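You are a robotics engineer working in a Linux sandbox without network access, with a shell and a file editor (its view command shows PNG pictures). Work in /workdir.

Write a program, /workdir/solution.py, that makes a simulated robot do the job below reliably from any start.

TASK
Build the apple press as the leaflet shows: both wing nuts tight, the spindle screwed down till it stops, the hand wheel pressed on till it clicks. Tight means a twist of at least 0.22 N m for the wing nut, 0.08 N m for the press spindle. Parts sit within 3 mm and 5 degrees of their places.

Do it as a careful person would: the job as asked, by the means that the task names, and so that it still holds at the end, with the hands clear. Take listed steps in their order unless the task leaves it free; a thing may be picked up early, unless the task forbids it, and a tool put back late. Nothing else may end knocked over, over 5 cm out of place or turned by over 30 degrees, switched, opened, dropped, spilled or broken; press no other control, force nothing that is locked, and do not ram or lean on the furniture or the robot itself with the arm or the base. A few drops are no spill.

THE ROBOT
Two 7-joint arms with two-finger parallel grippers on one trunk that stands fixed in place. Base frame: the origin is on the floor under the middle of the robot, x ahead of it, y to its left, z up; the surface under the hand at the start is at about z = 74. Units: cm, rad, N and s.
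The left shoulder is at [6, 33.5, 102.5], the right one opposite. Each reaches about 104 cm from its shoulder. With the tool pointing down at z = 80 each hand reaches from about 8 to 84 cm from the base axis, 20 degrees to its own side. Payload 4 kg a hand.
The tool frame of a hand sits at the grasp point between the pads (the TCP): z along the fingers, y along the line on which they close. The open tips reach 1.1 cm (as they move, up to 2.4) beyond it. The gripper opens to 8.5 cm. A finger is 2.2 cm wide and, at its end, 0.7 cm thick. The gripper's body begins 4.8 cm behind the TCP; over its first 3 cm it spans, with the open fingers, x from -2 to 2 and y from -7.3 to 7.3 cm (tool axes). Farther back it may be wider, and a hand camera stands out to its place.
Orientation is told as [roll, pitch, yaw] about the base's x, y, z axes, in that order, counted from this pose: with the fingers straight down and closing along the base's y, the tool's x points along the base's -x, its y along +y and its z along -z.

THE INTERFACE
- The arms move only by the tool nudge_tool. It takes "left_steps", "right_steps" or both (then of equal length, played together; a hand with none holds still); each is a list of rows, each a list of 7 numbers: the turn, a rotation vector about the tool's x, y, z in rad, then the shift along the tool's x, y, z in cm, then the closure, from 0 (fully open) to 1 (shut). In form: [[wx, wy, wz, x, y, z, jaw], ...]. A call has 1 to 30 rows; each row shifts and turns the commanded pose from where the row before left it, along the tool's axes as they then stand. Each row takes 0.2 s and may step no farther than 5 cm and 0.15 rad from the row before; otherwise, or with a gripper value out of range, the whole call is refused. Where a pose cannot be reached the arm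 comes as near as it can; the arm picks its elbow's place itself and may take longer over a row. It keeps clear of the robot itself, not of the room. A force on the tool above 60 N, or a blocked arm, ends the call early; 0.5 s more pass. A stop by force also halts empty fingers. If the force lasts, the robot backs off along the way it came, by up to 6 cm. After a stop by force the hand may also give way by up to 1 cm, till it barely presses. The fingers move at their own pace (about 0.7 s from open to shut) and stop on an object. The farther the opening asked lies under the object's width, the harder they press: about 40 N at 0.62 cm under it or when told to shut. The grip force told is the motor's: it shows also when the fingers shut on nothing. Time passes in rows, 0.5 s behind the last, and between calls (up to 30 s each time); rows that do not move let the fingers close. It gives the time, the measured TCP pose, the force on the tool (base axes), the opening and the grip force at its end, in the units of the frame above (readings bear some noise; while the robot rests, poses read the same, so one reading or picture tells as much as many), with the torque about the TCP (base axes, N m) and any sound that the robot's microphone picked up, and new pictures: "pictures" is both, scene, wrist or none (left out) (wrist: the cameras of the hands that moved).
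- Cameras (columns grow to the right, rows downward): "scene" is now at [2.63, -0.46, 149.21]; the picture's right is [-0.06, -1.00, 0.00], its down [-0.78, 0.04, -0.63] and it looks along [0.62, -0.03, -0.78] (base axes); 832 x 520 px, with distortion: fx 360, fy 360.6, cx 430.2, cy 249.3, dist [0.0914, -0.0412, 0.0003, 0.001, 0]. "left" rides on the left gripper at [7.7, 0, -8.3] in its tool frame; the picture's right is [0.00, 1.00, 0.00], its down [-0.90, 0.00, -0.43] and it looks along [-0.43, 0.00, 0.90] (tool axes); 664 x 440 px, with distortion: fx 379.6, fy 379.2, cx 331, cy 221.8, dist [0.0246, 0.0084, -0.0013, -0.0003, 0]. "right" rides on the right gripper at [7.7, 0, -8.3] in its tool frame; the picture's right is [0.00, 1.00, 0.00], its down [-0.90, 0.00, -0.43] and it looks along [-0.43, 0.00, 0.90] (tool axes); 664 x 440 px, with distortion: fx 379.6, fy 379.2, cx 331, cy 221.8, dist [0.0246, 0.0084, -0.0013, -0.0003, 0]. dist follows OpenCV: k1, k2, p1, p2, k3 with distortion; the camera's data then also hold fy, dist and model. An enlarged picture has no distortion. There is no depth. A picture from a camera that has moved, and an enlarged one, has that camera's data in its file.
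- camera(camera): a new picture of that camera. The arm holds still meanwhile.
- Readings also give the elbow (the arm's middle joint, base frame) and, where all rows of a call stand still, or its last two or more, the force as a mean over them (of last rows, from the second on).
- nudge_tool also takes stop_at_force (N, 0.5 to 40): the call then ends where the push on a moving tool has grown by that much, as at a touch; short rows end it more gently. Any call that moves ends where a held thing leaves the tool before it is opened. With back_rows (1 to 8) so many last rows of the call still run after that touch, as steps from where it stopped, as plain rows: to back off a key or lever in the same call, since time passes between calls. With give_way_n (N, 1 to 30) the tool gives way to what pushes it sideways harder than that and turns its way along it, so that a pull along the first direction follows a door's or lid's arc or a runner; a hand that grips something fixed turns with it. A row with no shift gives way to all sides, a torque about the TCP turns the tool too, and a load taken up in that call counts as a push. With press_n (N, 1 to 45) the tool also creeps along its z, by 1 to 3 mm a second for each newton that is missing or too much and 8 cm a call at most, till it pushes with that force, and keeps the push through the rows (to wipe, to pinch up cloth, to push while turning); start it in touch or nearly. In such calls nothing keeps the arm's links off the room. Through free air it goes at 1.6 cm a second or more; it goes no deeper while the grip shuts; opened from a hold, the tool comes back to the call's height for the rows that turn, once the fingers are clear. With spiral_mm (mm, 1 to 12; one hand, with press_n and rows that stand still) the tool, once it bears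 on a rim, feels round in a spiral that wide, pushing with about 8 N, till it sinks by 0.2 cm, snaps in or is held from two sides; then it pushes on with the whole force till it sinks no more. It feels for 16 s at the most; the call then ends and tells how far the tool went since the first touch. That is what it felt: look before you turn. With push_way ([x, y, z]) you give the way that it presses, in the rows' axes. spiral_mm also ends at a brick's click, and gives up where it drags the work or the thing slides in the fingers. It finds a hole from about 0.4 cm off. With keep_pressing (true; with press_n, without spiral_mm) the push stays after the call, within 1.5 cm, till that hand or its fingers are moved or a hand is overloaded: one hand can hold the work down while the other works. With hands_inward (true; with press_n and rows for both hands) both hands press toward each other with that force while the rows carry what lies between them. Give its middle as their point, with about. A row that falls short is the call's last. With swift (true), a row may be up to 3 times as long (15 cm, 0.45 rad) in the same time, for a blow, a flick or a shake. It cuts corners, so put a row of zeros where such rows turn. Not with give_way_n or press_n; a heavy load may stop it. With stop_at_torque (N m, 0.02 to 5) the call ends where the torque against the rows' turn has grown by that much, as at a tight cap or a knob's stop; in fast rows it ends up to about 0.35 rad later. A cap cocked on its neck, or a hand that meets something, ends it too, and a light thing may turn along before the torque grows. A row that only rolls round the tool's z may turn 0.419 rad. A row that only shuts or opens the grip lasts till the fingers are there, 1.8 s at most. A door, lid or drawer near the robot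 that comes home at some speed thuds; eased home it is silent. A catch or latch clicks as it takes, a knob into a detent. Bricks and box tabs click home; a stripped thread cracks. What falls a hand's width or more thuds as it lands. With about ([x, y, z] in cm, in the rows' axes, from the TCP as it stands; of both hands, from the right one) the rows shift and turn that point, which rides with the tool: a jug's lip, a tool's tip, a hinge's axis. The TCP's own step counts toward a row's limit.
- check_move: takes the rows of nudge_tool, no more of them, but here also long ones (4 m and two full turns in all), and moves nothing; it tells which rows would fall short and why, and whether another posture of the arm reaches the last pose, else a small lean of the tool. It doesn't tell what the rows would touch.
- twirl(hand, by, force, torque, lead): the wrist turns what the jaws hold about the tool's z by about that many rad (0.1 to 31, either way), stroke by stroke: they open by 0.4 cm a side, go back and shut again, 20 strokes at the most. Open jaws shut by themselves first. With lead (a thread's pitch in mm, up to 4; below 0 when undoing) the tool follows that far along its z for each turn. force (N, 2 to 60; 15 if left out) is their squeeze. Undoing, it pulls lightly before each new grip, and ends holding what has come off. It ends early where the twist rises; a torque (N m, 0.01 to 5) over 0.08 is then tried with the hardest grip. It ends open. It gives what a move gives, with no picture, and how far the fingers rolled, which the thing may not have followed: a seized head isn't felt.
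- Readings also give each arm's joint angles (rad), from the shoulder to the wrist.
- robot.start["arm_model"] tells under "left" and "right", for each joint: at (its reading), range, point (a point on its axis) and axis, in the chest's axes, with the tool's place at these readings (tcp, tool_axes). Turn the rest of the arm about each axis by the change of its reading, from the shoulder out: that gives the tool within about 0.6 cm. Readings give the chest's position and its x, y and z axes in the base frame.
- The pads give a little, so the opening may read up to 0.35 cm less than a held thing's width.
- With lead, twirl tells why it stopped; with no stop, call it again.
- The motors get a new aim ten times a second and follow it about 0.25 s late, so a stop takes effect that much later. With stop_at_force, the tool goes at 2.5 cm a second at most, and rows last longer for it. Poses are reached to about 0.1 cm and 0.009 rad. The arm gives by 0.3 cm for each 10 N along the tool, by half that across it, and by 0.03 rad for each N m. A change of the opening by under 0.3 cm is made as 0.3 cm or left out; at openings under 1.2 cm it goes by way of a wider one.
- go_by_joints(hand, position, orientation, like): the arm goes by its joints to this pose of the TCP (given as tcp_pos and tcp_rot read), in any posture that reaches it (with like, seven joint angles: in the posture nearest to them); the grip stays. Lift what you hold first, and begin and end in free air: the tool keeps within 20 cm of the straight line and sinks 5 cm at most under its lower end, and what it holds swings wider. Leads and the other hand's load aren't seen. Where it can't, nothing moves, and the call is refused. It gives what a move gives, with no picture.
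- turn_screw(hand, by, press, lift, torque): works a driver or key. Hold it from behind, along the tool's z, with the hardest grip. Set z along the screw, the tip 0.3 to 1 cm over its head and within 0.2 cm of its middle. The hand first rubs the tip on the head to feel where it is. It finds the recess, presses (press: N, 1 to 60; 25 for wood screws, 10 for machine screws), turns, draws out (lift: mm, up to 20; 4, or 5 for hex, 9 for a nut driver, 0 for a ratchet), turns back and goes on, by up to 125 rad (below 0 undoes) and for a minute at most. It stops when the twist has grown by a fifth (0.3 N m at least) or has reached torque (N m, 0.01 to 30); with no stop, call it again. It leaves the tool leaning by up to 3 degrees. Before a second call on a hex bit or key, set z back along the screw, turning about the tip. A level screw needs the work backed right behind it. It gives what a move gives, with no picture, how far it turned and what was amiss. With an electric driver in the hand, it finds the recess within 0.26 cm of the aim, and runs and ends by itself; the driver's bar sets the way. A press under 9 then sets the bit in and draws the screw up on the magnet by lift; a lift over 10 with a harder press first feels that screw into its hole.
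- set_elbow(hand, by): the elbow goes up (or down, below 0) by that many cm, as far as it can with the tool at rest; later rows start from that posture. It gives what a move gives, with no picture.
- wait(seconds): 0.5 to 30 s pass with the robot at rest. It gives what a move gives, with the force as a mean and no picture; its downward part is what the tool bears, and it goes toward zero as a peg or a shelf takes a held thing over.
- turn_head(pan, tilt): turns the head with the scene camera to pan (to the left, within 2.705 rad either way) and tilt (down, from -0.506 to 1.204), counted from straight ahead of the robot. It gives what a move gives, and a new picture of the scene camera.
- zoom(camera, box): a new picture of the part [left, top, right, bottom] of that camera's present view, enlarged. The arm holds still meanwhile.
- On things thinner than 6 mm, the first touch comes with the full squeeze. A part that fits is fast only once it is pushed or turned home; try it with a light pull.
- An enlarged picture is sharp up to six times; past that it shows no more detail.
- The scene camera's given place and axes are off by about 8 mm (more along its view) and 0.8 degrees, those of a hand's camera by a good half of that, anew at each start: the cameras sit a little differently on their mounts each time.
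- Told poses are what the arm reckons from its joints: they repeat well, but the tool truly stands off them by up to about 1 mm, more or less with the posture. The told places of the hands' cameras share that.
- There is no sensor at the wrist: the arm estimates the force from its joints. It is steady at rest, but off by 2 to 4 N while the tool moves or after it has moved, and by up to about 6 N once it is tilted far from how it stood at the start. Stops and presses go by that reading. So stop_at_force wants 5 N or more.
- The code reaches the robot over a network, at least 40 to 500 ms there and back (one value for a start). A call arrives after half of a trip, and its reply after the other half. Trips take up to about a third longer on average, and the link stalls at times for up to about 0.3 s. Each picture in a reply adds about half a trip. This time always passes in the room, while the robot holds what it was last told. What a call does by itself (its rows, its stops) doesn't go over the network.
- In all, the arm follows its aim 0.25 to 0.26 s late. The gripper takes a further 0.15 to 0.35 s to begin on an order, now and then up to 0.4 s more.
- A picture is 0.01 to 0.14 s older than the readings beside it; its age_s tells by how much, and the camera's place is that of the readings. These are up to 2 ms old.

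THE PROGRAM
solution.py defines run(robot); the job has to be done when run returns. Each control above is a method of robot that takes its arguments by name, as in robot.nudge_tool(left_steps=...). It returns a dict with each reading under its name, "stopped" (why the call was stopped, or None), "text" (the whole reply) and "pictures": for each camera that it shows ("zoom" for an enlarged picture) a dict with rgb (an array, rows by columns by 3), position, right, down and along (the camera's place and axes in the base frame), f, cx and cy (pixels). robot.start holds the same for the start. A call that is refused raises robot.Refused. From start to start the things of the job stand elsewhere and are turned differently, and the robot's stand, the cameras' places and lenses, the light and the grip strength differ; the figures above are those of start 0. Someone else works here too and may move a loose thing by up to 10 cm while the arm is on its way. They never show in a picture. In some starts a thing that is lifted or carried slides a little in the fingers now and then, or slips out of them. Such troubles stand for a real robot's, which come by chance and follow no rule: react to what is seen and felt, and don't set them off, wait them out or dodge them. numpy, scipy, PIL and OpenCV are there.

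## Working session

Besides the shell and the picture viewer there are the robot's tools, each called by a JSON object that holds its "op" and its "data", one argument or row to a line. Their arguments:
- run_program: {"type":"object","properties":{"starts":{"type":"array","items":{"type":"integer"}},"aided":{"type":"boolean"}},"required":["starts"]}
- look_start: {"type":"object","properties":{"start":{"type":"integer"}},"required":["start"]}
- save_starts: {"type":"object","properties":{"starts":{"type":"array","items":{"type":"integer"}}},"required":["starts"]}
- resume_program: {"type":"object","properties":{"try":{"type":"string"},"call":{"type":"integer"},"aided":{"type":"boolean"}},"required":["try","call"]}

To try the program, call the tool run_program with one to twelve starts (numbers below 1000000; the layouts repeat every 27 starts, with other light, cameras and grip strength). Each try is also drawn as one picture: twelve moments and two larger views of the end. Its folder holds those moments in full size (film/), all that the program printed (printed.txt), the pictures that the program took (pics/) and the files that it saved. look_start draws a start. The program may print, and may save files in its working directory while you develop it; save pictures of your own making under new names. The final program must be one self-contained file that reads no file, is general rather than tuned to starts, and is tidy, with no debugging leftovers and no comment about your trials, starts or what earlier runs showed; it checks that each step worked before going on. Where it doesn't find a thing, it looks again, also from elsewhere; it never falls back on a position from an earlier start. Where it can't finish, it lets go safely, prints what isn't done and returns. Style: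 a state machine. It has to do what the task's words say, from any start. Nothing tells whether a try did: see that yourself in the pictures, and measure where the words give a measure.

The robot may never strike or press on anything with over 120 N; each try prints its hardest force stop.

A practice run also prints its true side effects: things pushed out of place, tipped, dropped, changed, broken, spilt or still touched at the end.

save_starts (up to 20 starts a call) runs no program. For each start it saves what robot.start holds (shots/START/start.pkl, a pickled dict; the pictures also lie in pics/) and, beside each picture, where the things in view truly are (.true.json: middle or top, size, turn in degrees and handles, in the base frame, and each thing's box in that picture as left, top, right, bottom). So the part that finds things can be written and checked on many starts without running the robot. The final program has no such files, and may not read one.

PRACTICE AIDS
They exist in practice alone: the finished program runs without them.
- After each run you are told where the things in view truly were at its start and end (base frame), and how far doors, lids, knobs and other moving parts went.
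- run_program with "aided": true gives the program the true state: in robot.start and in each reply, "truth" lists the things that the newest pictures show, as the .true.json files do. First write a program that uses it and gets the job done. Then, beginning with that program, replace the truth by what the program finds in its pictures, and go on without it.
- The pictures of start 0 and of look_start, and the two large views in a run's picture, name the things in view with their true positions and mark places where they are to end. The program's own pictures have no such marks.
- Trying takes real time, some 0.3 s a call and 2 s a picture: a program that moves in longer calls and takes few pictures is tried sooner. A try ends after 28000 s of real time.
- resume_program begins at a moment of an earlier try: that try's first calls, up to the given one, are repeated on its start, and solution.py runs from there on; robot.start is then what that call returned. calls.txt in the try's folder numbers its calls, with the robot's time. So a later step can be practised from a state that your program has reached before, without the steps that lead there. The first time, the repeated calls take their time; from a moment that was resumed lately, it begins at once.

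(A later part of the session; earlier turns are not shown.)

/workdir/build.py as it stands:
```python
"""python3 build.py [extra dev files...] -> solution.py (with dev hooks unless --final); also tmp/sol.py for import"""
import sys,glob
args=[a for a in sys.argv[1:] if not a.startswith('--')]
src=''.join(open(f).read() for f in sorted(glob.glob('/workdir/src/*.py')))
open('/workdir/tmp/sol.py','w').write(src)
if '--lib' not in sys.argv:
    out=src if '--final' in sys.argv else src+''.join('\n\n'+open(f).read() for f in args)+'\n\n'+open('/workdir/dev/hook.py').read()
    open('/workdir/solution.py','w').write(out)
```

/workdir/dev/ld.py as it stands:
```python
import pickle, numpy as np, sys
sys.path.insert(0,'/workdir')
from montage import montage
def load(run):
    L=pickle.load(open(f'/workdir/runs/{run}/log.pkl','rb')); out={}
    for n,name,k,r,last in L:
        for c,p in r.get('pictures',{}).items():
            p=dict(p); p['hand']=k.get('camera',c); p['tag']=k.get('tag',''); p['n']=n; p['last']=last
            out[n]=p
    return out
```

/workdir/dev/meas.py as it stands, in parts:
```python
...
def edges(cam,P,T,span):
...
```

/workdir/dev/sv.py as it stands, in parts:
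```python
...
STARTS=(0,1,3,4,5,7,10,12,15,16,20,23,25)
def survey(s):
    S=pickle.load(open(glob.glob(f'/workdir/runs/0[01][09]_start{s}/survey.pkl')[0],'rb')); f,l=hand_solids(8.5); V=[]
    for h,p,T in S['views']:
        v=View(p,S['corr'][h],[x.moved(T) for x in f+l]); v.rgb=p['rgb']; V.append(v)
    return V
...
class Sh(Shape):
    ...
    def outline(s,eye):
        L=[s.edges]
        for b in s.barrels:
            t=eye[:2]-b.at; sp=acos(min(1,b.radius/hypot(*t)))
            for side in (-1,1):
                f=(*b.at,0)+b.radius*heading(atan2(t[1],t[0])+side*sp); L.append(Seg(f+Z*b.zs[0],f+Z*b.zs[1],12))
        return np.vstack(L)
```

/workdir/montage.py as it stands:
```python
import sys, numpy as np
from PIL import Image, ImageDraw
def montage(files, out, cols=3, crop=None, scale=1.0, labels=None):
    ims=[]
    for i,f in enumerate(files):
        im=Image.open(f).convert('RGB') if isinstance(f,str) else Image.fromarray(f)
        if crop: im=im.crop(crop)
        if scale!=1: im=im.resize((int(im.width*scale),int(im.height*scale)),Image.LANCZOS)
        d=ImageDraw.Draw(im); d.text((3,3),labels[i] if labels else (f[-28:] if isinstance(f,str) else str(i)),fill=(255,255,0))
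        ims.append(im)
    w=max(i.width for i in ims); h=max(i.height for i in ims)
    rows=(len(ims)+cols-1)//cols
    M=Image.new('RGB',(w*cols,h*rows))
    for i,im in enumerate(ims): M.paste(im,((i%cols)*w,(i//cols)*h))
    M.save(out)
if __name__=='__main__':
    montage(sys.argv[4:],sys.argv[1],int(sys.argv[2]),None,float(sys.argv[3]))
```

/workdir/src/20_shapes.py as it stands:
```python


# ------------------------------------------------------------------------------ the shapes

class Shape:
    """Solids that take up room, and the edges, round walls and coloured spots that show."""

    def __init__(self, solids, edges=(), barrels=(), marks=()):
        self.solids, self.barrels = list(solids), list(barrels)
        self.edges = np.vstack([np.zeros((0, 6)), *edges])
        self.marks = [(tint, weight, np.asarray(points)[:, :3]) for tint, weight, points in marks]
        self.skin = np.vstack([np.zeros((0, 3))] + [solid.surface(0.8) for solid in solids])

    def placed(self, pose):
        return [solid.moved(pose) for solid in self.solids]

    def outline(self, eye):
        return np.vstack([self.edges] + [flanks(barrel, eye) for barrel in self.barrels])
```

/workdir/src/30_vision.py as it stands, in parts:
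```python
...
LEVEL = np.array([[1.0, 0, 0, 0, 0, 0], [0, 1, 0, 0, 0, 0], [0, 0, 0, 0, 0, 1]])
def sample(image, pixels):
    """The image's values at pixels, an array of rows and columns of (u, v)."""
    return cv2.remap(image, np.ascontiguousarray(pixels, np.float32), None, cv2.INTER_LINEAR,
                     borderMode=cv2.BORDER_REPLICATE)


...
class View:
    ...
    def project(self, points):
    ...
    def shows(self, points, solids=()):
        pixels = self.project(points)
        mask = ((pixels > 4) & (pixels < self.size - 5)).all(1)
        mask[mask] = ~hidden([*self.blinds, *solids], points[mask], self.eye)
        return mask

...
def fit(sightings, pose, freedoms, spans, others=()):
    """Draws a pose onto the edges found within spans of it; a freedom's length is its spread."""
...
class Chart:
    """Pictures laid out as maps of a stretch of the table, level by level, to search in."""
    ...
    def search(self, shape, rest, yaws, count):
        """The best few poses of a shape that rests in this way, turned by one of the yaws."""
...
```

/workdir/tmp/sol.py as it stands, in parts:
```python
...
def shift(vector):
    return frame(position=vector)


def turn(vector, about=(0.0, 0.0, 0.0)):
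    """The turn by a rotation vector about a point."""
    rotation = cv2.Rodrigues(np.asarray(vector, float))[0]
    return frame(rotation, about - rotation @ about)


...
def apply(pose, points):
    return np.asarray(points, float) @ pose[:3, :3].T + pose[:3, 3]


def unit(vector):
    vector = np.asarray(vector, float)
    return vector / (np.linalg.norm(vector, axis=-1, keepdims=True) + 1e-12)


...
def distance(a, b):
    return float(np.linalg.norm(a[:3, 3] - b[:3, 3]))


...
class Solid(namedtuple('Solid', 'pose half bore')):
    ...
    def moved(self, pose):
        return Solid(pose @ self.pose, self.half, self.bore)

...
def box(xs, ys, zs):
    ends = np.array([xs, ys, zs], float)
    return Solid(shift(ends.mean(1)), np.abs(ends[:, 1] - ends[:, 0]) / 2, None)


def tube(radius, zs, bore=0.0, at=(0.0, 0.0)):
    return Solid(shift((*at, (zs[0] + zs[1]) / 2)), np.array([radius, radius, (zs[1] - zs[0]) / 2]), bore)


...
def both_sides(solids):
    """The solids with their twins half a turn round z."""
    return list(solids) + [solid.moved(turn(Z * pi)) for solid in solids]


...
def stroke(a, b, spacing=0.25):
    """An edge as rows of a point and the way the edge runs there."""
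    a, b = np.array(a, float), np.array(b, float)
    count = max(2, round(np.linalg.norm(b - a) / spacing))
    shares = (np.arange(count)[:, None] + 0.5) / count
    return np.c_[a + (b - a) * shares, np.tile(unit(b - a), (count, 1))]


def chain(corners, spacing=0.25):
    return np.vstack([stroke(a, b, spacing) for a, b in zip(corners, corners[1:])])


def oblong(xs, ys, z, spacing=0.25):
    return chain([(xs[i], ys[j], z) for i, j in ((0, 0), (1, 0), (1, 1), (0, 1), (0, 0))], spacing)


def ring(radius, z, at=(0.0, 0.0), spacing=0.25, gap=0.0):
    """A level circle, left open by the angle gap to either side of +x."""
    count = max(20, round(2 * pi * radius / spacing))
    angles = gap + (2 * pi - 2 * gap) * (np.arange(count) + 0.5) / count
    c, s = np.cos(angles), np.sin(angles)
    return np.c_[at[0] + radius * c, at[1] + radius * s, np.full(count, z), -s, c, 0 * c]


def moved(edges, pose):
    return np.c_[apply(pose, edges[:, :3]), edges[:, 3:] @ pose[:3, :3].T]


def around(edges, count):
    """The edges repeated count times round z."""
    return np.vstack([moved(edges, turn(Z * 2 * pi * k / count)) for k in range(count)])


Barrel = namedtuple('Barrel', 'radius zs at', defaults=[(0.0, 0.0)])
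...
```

View /workdir/tmp/m1.png

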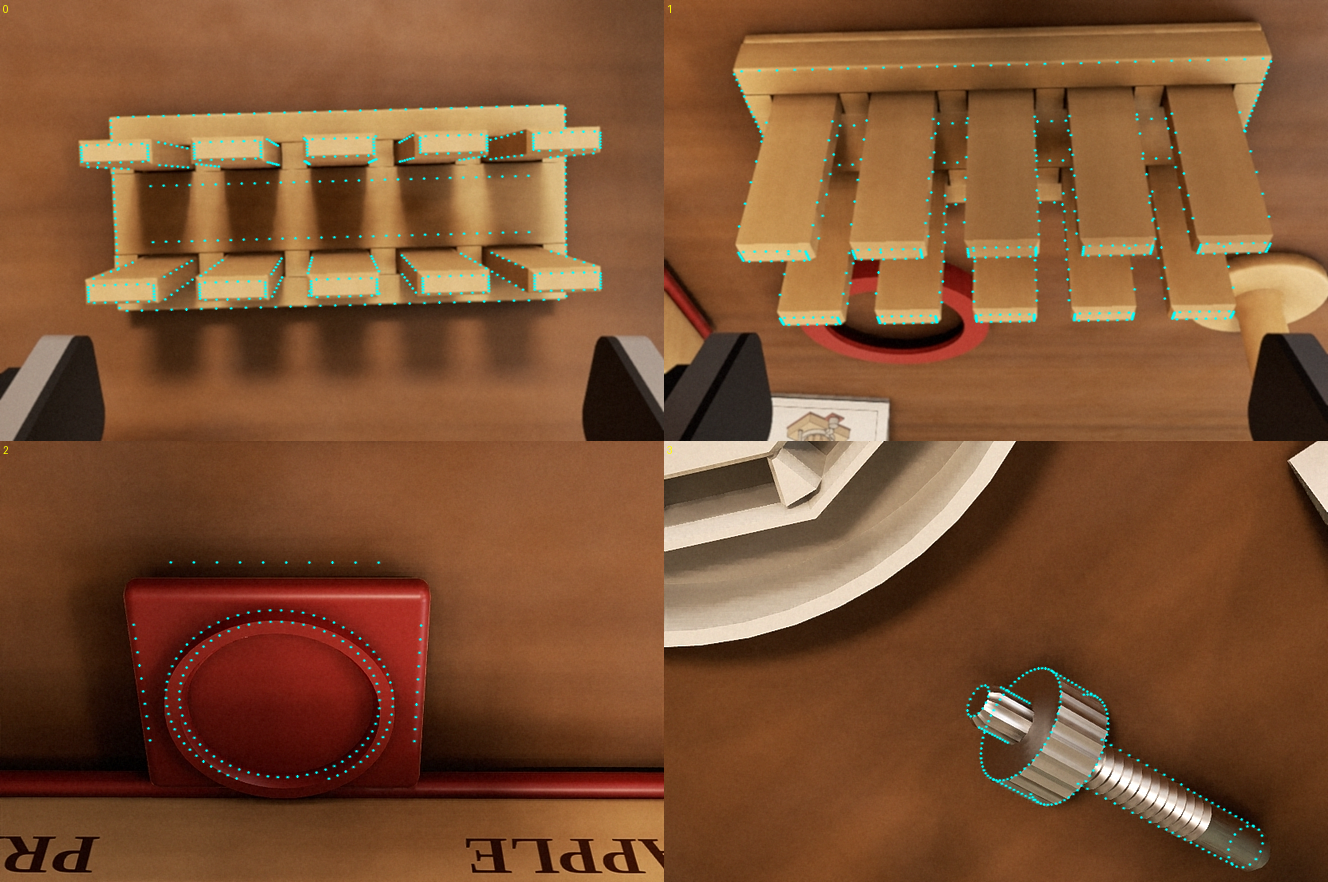

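```bash
cd /workdir && cat >> src/20_shapes.py <<'E'


def patch(xs, ys, z, spacing):
    return np.array([(x, y, z) for x in np.arange(xs[0], xs[1] + 0.01, spacing)
                     for y in np.arange(ys[0], ys[1] + 0.01, spacing)])


DECK, SHOULDER, STUD_TOP = 5.4, 18.35, 21.75
POSTS = ((0.0, -10.1), (0.0, 10.1))
PINS = ((-8.35, -1.75), (-8.35, 1.75), (6.0, -6.0), (6.0, 6.0))
SEAT = (-11.4, 0.0, 0.7)
SLOT_RADIUS, SLOT_FLOOR, GRATE = 5.23, 0.4, 2.0
STAVE_LENGTH, STAVE_FOOT = 9.0, 0.6
POCKETS = [(x, y) for x in (-2.5, 2.5) for y in (-8, -4, 0, 4, 8)]
BEAM_THICKNESS, PLATE_TOP = 2.0, 8.7
PILOT, NECK, COLLAR, PEG = 2.2, 6.4, 7.82, 9.02
KNURL, BOSS = 1.47, 0.75

BASE = Shape(
    [box((-8.8, 8.3), (-11.6, 11.6), (0, DECK)), box((-9.2, 8.7), (-12, 12), (0, 0.7)),
     box((-15.1, -8.8), (-3.5, 3.5), (0, SEAT[2])), tube(2.8, (0, 1.1), 2.45, SEAT[:2]),
     *[tube(0.8, (DECK, SHOULDER), at=at) for at in POSTS], *[tube(1.1, (DECK, DECK + 0.5), at=at) for at in POSTS],
     *[tube(0.4, (SHOULDER, STUD_TOP), at=at) for at in POSTS], *[tube(0.36, (DECK, 6.8), at=at) for at in PINS]],
    [oblong((-8.8, 8.3), (-11.6, 11.6), DECK), *[ring(0.8, SHOULDER, at) for at in POSTS]],
    [*[Barrel(0.8, (6.2, 18.2), at) for at in POSTS], *[Barrel(0.39, (18.6, 21.5), at) for at in POSTS]],
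    [('wood', 1.0, patch((-8, 7.5), (-11, 11), DECK, 2.2)), ('red', 0.5, patch((-14.5, -9.5), (-3, 3), 1, 1.5)),
     ('wood', -0.5, oblong((-10, 9.5), (-12.8, 12.8), DECK, 2))])

RACK = Shape(
    [box((-4.5, 4.5), (-10.4, 10.4), (0, 2.2))], [oblong((-4.48, 4.48), (-10.4, 10.4), 2.2)], [],
    [('wood', 1.0, oblong((-4, 4), (-10, 10), 2.2, 1)), ('wood', -1.0, oblong((-5.3, 5.3), (-11.2, 11.2), 2.2, 1))])

STAND = Shape(
    [tube(2.8, (0, 3.0))], [ring(2.8, 3.0), ring(0.67, 3.0)], [],
    [('wood', 1.0, ring(1.8, 3.0)), ('wood', -0.5, ring(0.2, 3.0)), ('wood', -0.5, ring(3.8, 3.0))])

CARD = turn(Y * radians(32))
LEAFLET = Shape(
    [box((0, 0.6), (-21.2, 21.2), (0.3, 31.1)).moved(shift(X * x) @ turn(Z * yaw) @ CARD)
     for x, yaw in ((0, 0), (33, pi))],
    [moved(chain([(0, -21.2, 12), (0, -21.2, 0.2), (0, 21.2, 0.2), (0, 21.2, 12)], 0.5), CARD)], [],
    [('pale', 1.0, apply(CARD, [(0, y, z) for y in range(-20, 21, 2) for z in (1.2, 2.4, 9.4)])),
     ('pale', -1.0, patch((-1.5, -1.5), (-20, 20), 0, 2)),
     ('pale', -0.3, apply(CARD, [(0, y, z) for y in (-22.5, 22.5) for z in (1.2, 2.4, 4.7)]))])

CUP = Shape(
    [tube(2.4, (1.8, 3.6), 2.2), tube(2.25, (0, 1.8))], [ring(2.4, 3.6), ring(2.25, 3.6)], [],
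    [('pale', 0.5, np.vstack([ring(1.6, 2.5), ring(2.3, 3.6)])), ('pale', -0.5, ring(3.2, 3.6)),
     ('wood', -1.0, ring(1.6, 3.6)), ('red', -1.0, ring(2.3, 3.6))])

PAN_SECTOR = np.vstack([*[stroke((r, -w, GRATE), (r, w, GRATE), 0.3) for r, w in ((6.08, 1.8), (4.58, 1.2))],
                        moved(stroke((5.88, -1.1, GRATE), (5.88, 1.1, GRATE), 0.4), np.eye(4))])
PAN = Shape(
    [tube(8.0, (0, 2.6), 7.65), tube(8.0, (0, 0.5)), tube(6.2, (0, GRATE)), box((7.9, 10.8), (-1.3, 1.3), (0, 2.0))],
    [ring(8.01, 2.6, spacing=0.35, gap=0.2), ring(7.66, 2.6, spacing=0.35, gap=0.2), around(PAN_SECTOR, 10),
     *[stroke((8.3, y, 2.0), (10.7, y, 2.0), 0.15) for y in (-1.3, 1.3)]], [],
    [('pale', 1.0, np.vstack([ring(3.0, GRATE, spacing=1), ring(7.4, 2.6, spacing=2)])),
     ('pale', 0.5, patch((8.6, 10.4), (-0.8, 0.8), 1.5, 0.8)), ('pale', -1.0, ring(8.8, 2.6, spacing=1, gap=0.3))])

STAVE = Shape(
    [box((-0.45, 0.45), (-1.3, 1.3), (0.25, 8.75)), box((-0.32, 0.32), (-1.18, 1.18), (0, STAVE_LENGTH))],
    [*[oblong((-0.32, 0.32), (-1.18, 1.18), z, 0.15) for z in (0, STAVE_LENGTH)],
     *[oblong((-0.45, 0.45), (-1.3, 1.3), z, 0.15) for z in (0.25, 8.75)],
     *[stroke((x, y, 0.3), (x, y, 8.7), 0.2) for x in (-0.45, 0.45) for y in (-1.3, 1.3)]], [],
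    [('wood', 0.5, patch((-0.2, 0.2), (-1, 1), STAVE_LENGTH, 0.4))])

HOOP = Shape(
    [tube(6.25, (0, 1.8), 5.9), tube(6.25, (1.4, 1.8), 4.65)], [ring(6.25, 1.8), ring(4.65, 1.8)], [],
    [('red', 1.0, ring(5.45, 1.8, spacing=1)), ('red', -0.5, ring(3.5, 1.8, spacing=1)),
     ('red', -0.5, ring(7.2, 1.8, spacing=1))])

PLATE = Shape(
    [tube(4.45, (0, 1.2)), tube(1.39, (1.2, 8.5)), tube(1.0, (8.5, PLATE_TOP))],
    [ring(4.4, 1.0), ring(1.0, PLATE_TOP, spacing=0.12)], [Barrel(1.39, (2.4, 8.2))],
    [('wood', 1.0, ring(3.4, 1.2, spacing=1)), ('wood', -1.0, ring(5.3, 1.2, spacing=1))])

BEAM = Shape(
    [box((-1.7, 1.7), (-11.8, 11.8), (0, BEAM_THICKNESS))],
    [oblong((-1.7, 1.7), (-11.8, 11.8), BEAM_THICKNESS), ring(0.65, BEAM_THICKNESS),
     *[ring(0.465, BEAM_THICKNESS, at) for at in POSTS]], [],
    [('red', 1.0, patch((-1.1, 1.1), (-11, 11), BEAM_THICKNESS, 2.2)),
     ('red', -1.0, oblong((-2.8, 2.8), (-12.8, 12.8), BEAM_THICKNESS, 1.5))])

WING = ((0.75, 0.25), (1.15, 0.42), (1.97, 1.35), (2.0, 1.95), (1.58, 2.22), (1.07, 2.03), (0.7, 1.1))
NUT = Shape(
    [tube(BOSS, (0, 1.1), 0.42),
     *both_sides([box((1.1, 1.95), (-0.18, 0.18), (1.3, 2.05)), box((0.7, 1.3), (-0.18, 0.18), (0.55, 1.3))])],
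    [around(np.vstack([chain([(x, y, z) for x, z in WING], 0.1) for y in (-0.18, 0.18)]), 2),
     ring(BOSS, 0, spacing=0.12), ring(BOSS, 1.1, spacing=0.12)], [],
    [('brass', 1.0, [(side * x, 0, z) for side in (-1, 1) for x, z in ((0.3, 0.55), (1.15, 1.0), (1.5, 1.5), (1.5, 1.85))]),
     ('brass', -1.0, [(side * x, 0, z) for side in (-1, 1) for x, z in ((0.2, 1.9), (1.8, 0.2), (2.6, 1.6), (0.4, -0.6))])])

SPINDLE = Shape(
    [tube(0.59, (0, NECK)), tube(KNURL - 0.05, (NECK, COLLAR)), tube(0.5, (COLLAR, PEG))],
    [ring(KNURL - 0.04, NECK, spacing=0.15), ring(KNURL - 0.04, COLLAR, spacing=0.15), ring(0.38, PEG), ring(0.5, 0)],
    [Barrel(0.59, (0.2, NECK)), Barrel(KNURL, (NECK, COLLAR)), Barrel(0.51, (COLLAR, PEG - 0.3))],
    [('pale', 1.0, [(0, 0, z) for z in np.arange(0.5, PEG, 0.5)] + [(x, 0, 7.1) for x in (-0.9, -0.5, 0.5, 0.9)] * 2),
     ('pale', -1.0, [(x, 0, z) for x in (-1.3, 1.3) for z in (0.5, 2, 3.5, 5, 8.7)] + [(0, 0, -0.7), (0, 0, PEG + 0.7)])])

WHEEL = Shape(
    [tube(2.85, (0, 1.4), 2.15), tube(1.1, (0, 1.4), 0.52)],
    [ring(2.85, 0.9), ring(2.2, 1.3), ring(1.1, 1.4), ring(0.52, 1.4)], [],
    [('red', 1.0, np.vstack([ring(2.5, 1.4), ring(0.85, 1.4)])), ('red', -1.0, ring(3.7, 1.4))])
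E
python3 build.py --lib; cat > tmp/t.py <<'E'
import sys; sys.path.insert(0,'/workdir/dev')
from sv import *
UP=shift(Z*74)
lie_nut=shift(Z*74.75)@turn(X*pi/2); a=0.125; lie_sp=shift(Z*(74.57))@turn(X*(pi/2-a))
def yaws(period,step): n=ceil(period/step); return np.arange(n)*period/n
K=dict(base=(BASE,UP,np.arange(-.2,.21,.04)),leaflet=(LEAFLET,UP,np.arange(-.5,.51,.03)),rack=(RACK,UP,yaws(pi,.06)),stand=(STAND,UP,[0]),pan=(PAN,UP,yaws(2*pi,.105)),hoop=(HOOP,UP,[0]),plate=(PLATE,UP,[0]),beam=(BEAM,UP,yaws(pi,.05)),cup=(CUP,UP,[0]),wheel=(WHEEL,UP,[0]),spindle=(SPINDLE,lie_sp,yaws(2*pi,.1)),nut=(NUT,lie_nut,yaws(2*pi,.2)))
out={}
for s in STARTS:
    V=survey(s); C=Chart(V,(40,-72),(104,72),0.25); line=''; out[s]={}; t=time.time()
    for k,(sh,rest,ys) in K.items():
        F=C.search(sh,rest,ys,3); n=2 if k=='nut' else 1; out[s][k]=[]
        for sc,T in F[:n]:
            m=fit([(v,sh) for v in V],T,LEVEL*[.3,.3,0,0,0,.1],(0.4,0.25,0.15)); out[s][k].append(m.pose)
            line+=' %s %.2f/%.2f'%(k[:3],sc,m.support)
        F2=[f for f in C.search(sh,rest,ys,6) if all(distance(f[1],T)>5 for T in out[s][k])] if 0 else F[n:]
        line+='(%.2f)'%F2[0][0]
    print(s,line,'%.0fs'%(time.time()-t),flush=True)
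pickle.dump(out,open('/workdir/tmp/found.pkl','wb'))
E
python3 tmp/t.py
```

```text
0  bas 1.83/0.65(1.39) lea 1.73/0.72(1.61) rac 1.05/0.71(0.73) sta 1.73/0.96(0.74) pan 2.22/0.90(1.51) hoo 1.47/0.84(0.78) pla 1.47/0.64(0.58) bea 1.44/0.96(1.12) cup 1.02/0.82(0.45) whe 1.60/0.79(0.69) spi 1.42/0.46(1.11) nut 0.76/0.49 nut 0.61/0.56(0.51) 13s
1  bas 1.77/0.77(1.39) lea 1.73/0.76(1.62) rac 1.26/0.87(0.85) sta 1.63/0.89(0.72) pan 2.08/0.68(1.50) hoo 1.44/0.90(0.75) pla 1.36/0.74(0.59) bea 1.31/0.73(1.10) cup 1.01/0.60(0.51) whe 1.18/0.68(0.75) spi 1.46/0.42(1.02) nut 0.86/0.68 nut 0.59/0.56(0.45) 13s
3  bas 1.61/0.67(1.24) lea 1.71/0.47(1.64) rac 1.18/0.86(0.80) sta 1.46/0.92(0.66) pan 2.05/0.68(1.44) hoo 1.51/0.88(0.76) pla 1.45/0.90(0.58) bea 1.30/0.80(1.10) cup 1.11/0.57(0.41) whe 1.02/0.67(0.62) spi 1.38/0.43(1.04) nut 0.73/0.53 nut 0.66/0.49(0.42) 14s
4  bas 1.85/0.72(1.43) lea 1.70/0.59(1.57) rac 1.19/0.79(0.76) sta 1.64/0.91(0.71) pan 2.12/0.71(1.52) hoo 1.58/0.82(0.75) pla 1.33/0.72(0.72) bea 1.41/0.94(1.17) cup 1.09/0.68(0.54) whe 1.47/0.69(0.80) spi 1.45/0.36(1.09) nut 0.67/0.60 nut 0.67/0.65(0.50) 13s
5  bas 1.79/0.77(1.35) lea 1.73/0.82(1.61) rac 0.83/0.69(0.66) sta 1.73/0.85(0.75) pan 2.14/0.71(1.47) hoo 1.60/0.99(0.76) pla 1.40/0.71(0.60) bea 0.88/0.93(0.80) cup 1.08/0.61(0.42) whe 1.33/0.58(0.80) spi 1.36/0.49(1.09) nut 0.61/0.56 nut 0.50/0.54(0.43) 14s
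7  bas 1.78/0.69(1.38) lea 1.83/0.80(1.67) rac 1.21/0.70(0.84) sta 1.66/0.90(0.68) pan 2.18/0.76(1.49) hoo 1.69/0.98(0.80) pla 1.19/0.59(0.67) bea 1.21/0.92(1.02) cup 0.58/0.65(0.47) whe 1.37/0.57(0.80) spi 1.38/0.46(1.04) nut 0.81/0.64 nut 0.81/0.75(0.49) 12s
10  bas 1.83/0.71(1.45) lea 1.76/0.81(1.67) rac 1.28/0.74(0.87) sta 1.60/0.95(0.68) pan 2.20/0.78(1.57) hoo 1.59/0.96(0.78) pla 1.42/0.60(0.56) bea 1.03/0.85(0.93) cup 1.06/0.76(0.46) whe 1.62/0.63(0.77) spi 1.41/0.54(0.97) nut 0.93/0.60 nut 0.66/0.67(0.51) 13s
12  bas 1.88/0.76(1.47) lea 1.78/0.81(1.61) rac 1.01/0.66(0.69) sta 1.48/0.80(0.74) pan 2.19/0.75(1.57) hoo 1.66/0.94(0.78) pla 1.38/0.63(0.48) bea 0.92/0.91(0.84) cup 1.15/0.85(0.52) whe 1.60/0.71(0.81) spi 1.41/0.49(1.05) nut 0.96/0.65 nut 0.95/0.66(0.65) 13s
15  bas 1.77/0.78(1.32) lea 1.79/0.77(1.67) rac 1.16/0.75(0.75) sta 1.68/0.95(0.73) pan 2.15/0.76(1.55) hoo 1.46/0.97(0.75) pla 1.41/0.61(0.68) bea 0.89/0.95(0.79) cup 1.07/0.68(0.48) whe 1.45/0.67(0.78) spi 1.47/0.48(0.99) nut 0.89/0.72 nut 0.80/0.68(0.49) 14s
16  bas 1.73/0.60(1.34) lea 1.79/0.60(1.61) rac 1.11/0.80(0.85) sta 1.49/0.82(0.65) pan 2.24/0.58(1.55) hoo 1.50/0.91(0.78) pla 1.34/0.68(0.51) bea 1.20/0.96(1.03) cup 1.13/0.78(0.49) whe 1.54/0.69(0.78) spi 1.41/0.42(1.03) nut 1.00/0.50 nut 0.65/0.52(0.56) 14s
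20  bas 1.69/0.71(1.29) lea 1.72/0.73(1.70) rac 1.22/0.67(0.84) sta 1.30/0.86(0.58) pan 2.14/0.71(1.57) hoo 1.66/0.76(0.75) pla 1.41/0.75(0.53) bea 1.15/0.87(0.90) cup 1.05/0.75(0.44) whe 1.36/0.69(0.64) spi 1.45/0.45(1.06) nut 0.67/0.70 nut 0.62/0.76(0.44) 13s
23  bas 1.75/0.70(1.27) lea 1.70/0.83(1.58) rac 1.13/0.71(0.75) sta 1.57/0.94(0.60) pan 2.15/0.73(1.57) hoo 1.54/0.94(0.74) pla 1.46/0.69(0.72) bea 0.82/0.75(0.73) cup 1.12/0.60(0.40) whe 1.50/0.61(0.80) spi 1.47/0.47(1.07) nut 0.78/0.59 nut 0.45/0.19(0.43) 14s
25  bas 1.81/0.82(1.31) lea 1.47/0.85(1.31) rac 1.19/0.73(0.91) sta 1.55/0.95(0.57) pan 2.18/0.81(1.53) hoo 1.58/0.87(0.77) pla 1.42/0.75(0.56) bea 1.45/0.91(1.11) cup 1.04/0.75(0.52) whe 1.48/0.71(0.64) spi 1.47/0.44(1.03) nut 0.86/0.54 nut 0.84/0.62(0.50) 13s
```

```bash
cd /workdir && cat > tmp/t2.py <<'E'
import sys; sys.path.insert(0,'/workdir/dev')
from sv import *
F=pickle.load(open('/workdir/tmp/found.pkl','rb')); ims=[]; tab=[]
for s in STARTS:
    V=survey(s)
    for T in F[s]['nut']:
        v=max(V,key=lambda v:v.shows(apply(T,NUT.edges[:,:3])).mean()*unit(v.eye-T[:3,3])[2]); u=v.project(apply(T,[[0,0,1.1]]))[0]
        M=np.array([[3,0,90-3*u[0]],[0,3,90-3*u[1]]]); im=cv2.warpAffine(v.rgb,M,(180,180),flags=cv2.INTER_CUBIC)
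        for p in v.project(v.outline(NUT,T,[])[0])[::2]: q=M@[*p,1]; cv2.circle(im,(int(q[0]),int(q[1])),0,(0,255,255),-1)
        ims.append(im)
        f=np.log((v.image+6)/(v.ground+6)); w=sample(f,v.project(apply(T,[[[1.45,.18,1.5],[-1.45,.18,1.5]]]))).mean((0,1)); b=sample(f,v.project(apply(T,[[[0,.7,.5],[.4,.6,.5],[-.4,.6,.5]]]))).mean((0,1))
        tab.append([w[1]-w[2],w[1]-w[0],w[1],b[1]-b[2],b[1]-b[0]])
print(np.array(tab).T.round(2))
montage(ims,'/workdir/tmp/m1.png',9)
E
python3 tmp/t2.py
```

```text
[[ 0.58 -0.16  0.44  0.5   0.5   0.66  0.54  0.76  0.32  0.55  0.26  0.52  0.65  0.17  0.57  0.33  0.68  0.37  0.6   0.4   0.49  0.61  0.46  0.43  0.35  0.15]
 [ 0.05  0.46  0.15 -0.    0.08  0.02  0.   -0.05  0.19 -0.03  0.25  0.03  0.02  0.32  0.07  0.25 -0.02  0.13  0.02  0.15 -0.01 -0.03  0.12  0.12  0.28  0.35]
 [ 0.22  1.    0.46  0.2   0.23 -0.06  0.25 -0.17  0.66  0.07  0.78  0.13 -0.03  0.96  0.22  0.86 -0.15  0.56  0.07  0.58  0.28  0.08  0.34  0.34  0.81  0.95]
 [ 0.48  0.32  0.25  0.19  0.17  0.23  0.51  0.66  0.27  0.21  0.47  0.51  0.5   0.23  0.53  0.58  0.4   0.25  0.56  0.35  0.6   0.26  0.42 -0.01  0.48  0.01]
 [ 0.12  0.21  0.15  0.13  0.19  0.19  0.08 -0.03  0.09  0.12  0.11  0.05  0.06  0.19  0.12  0.09  0.09  0.12  0.04  0.16 -0.06  0.12  0.14  0.03  0.17  0.33]]
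```

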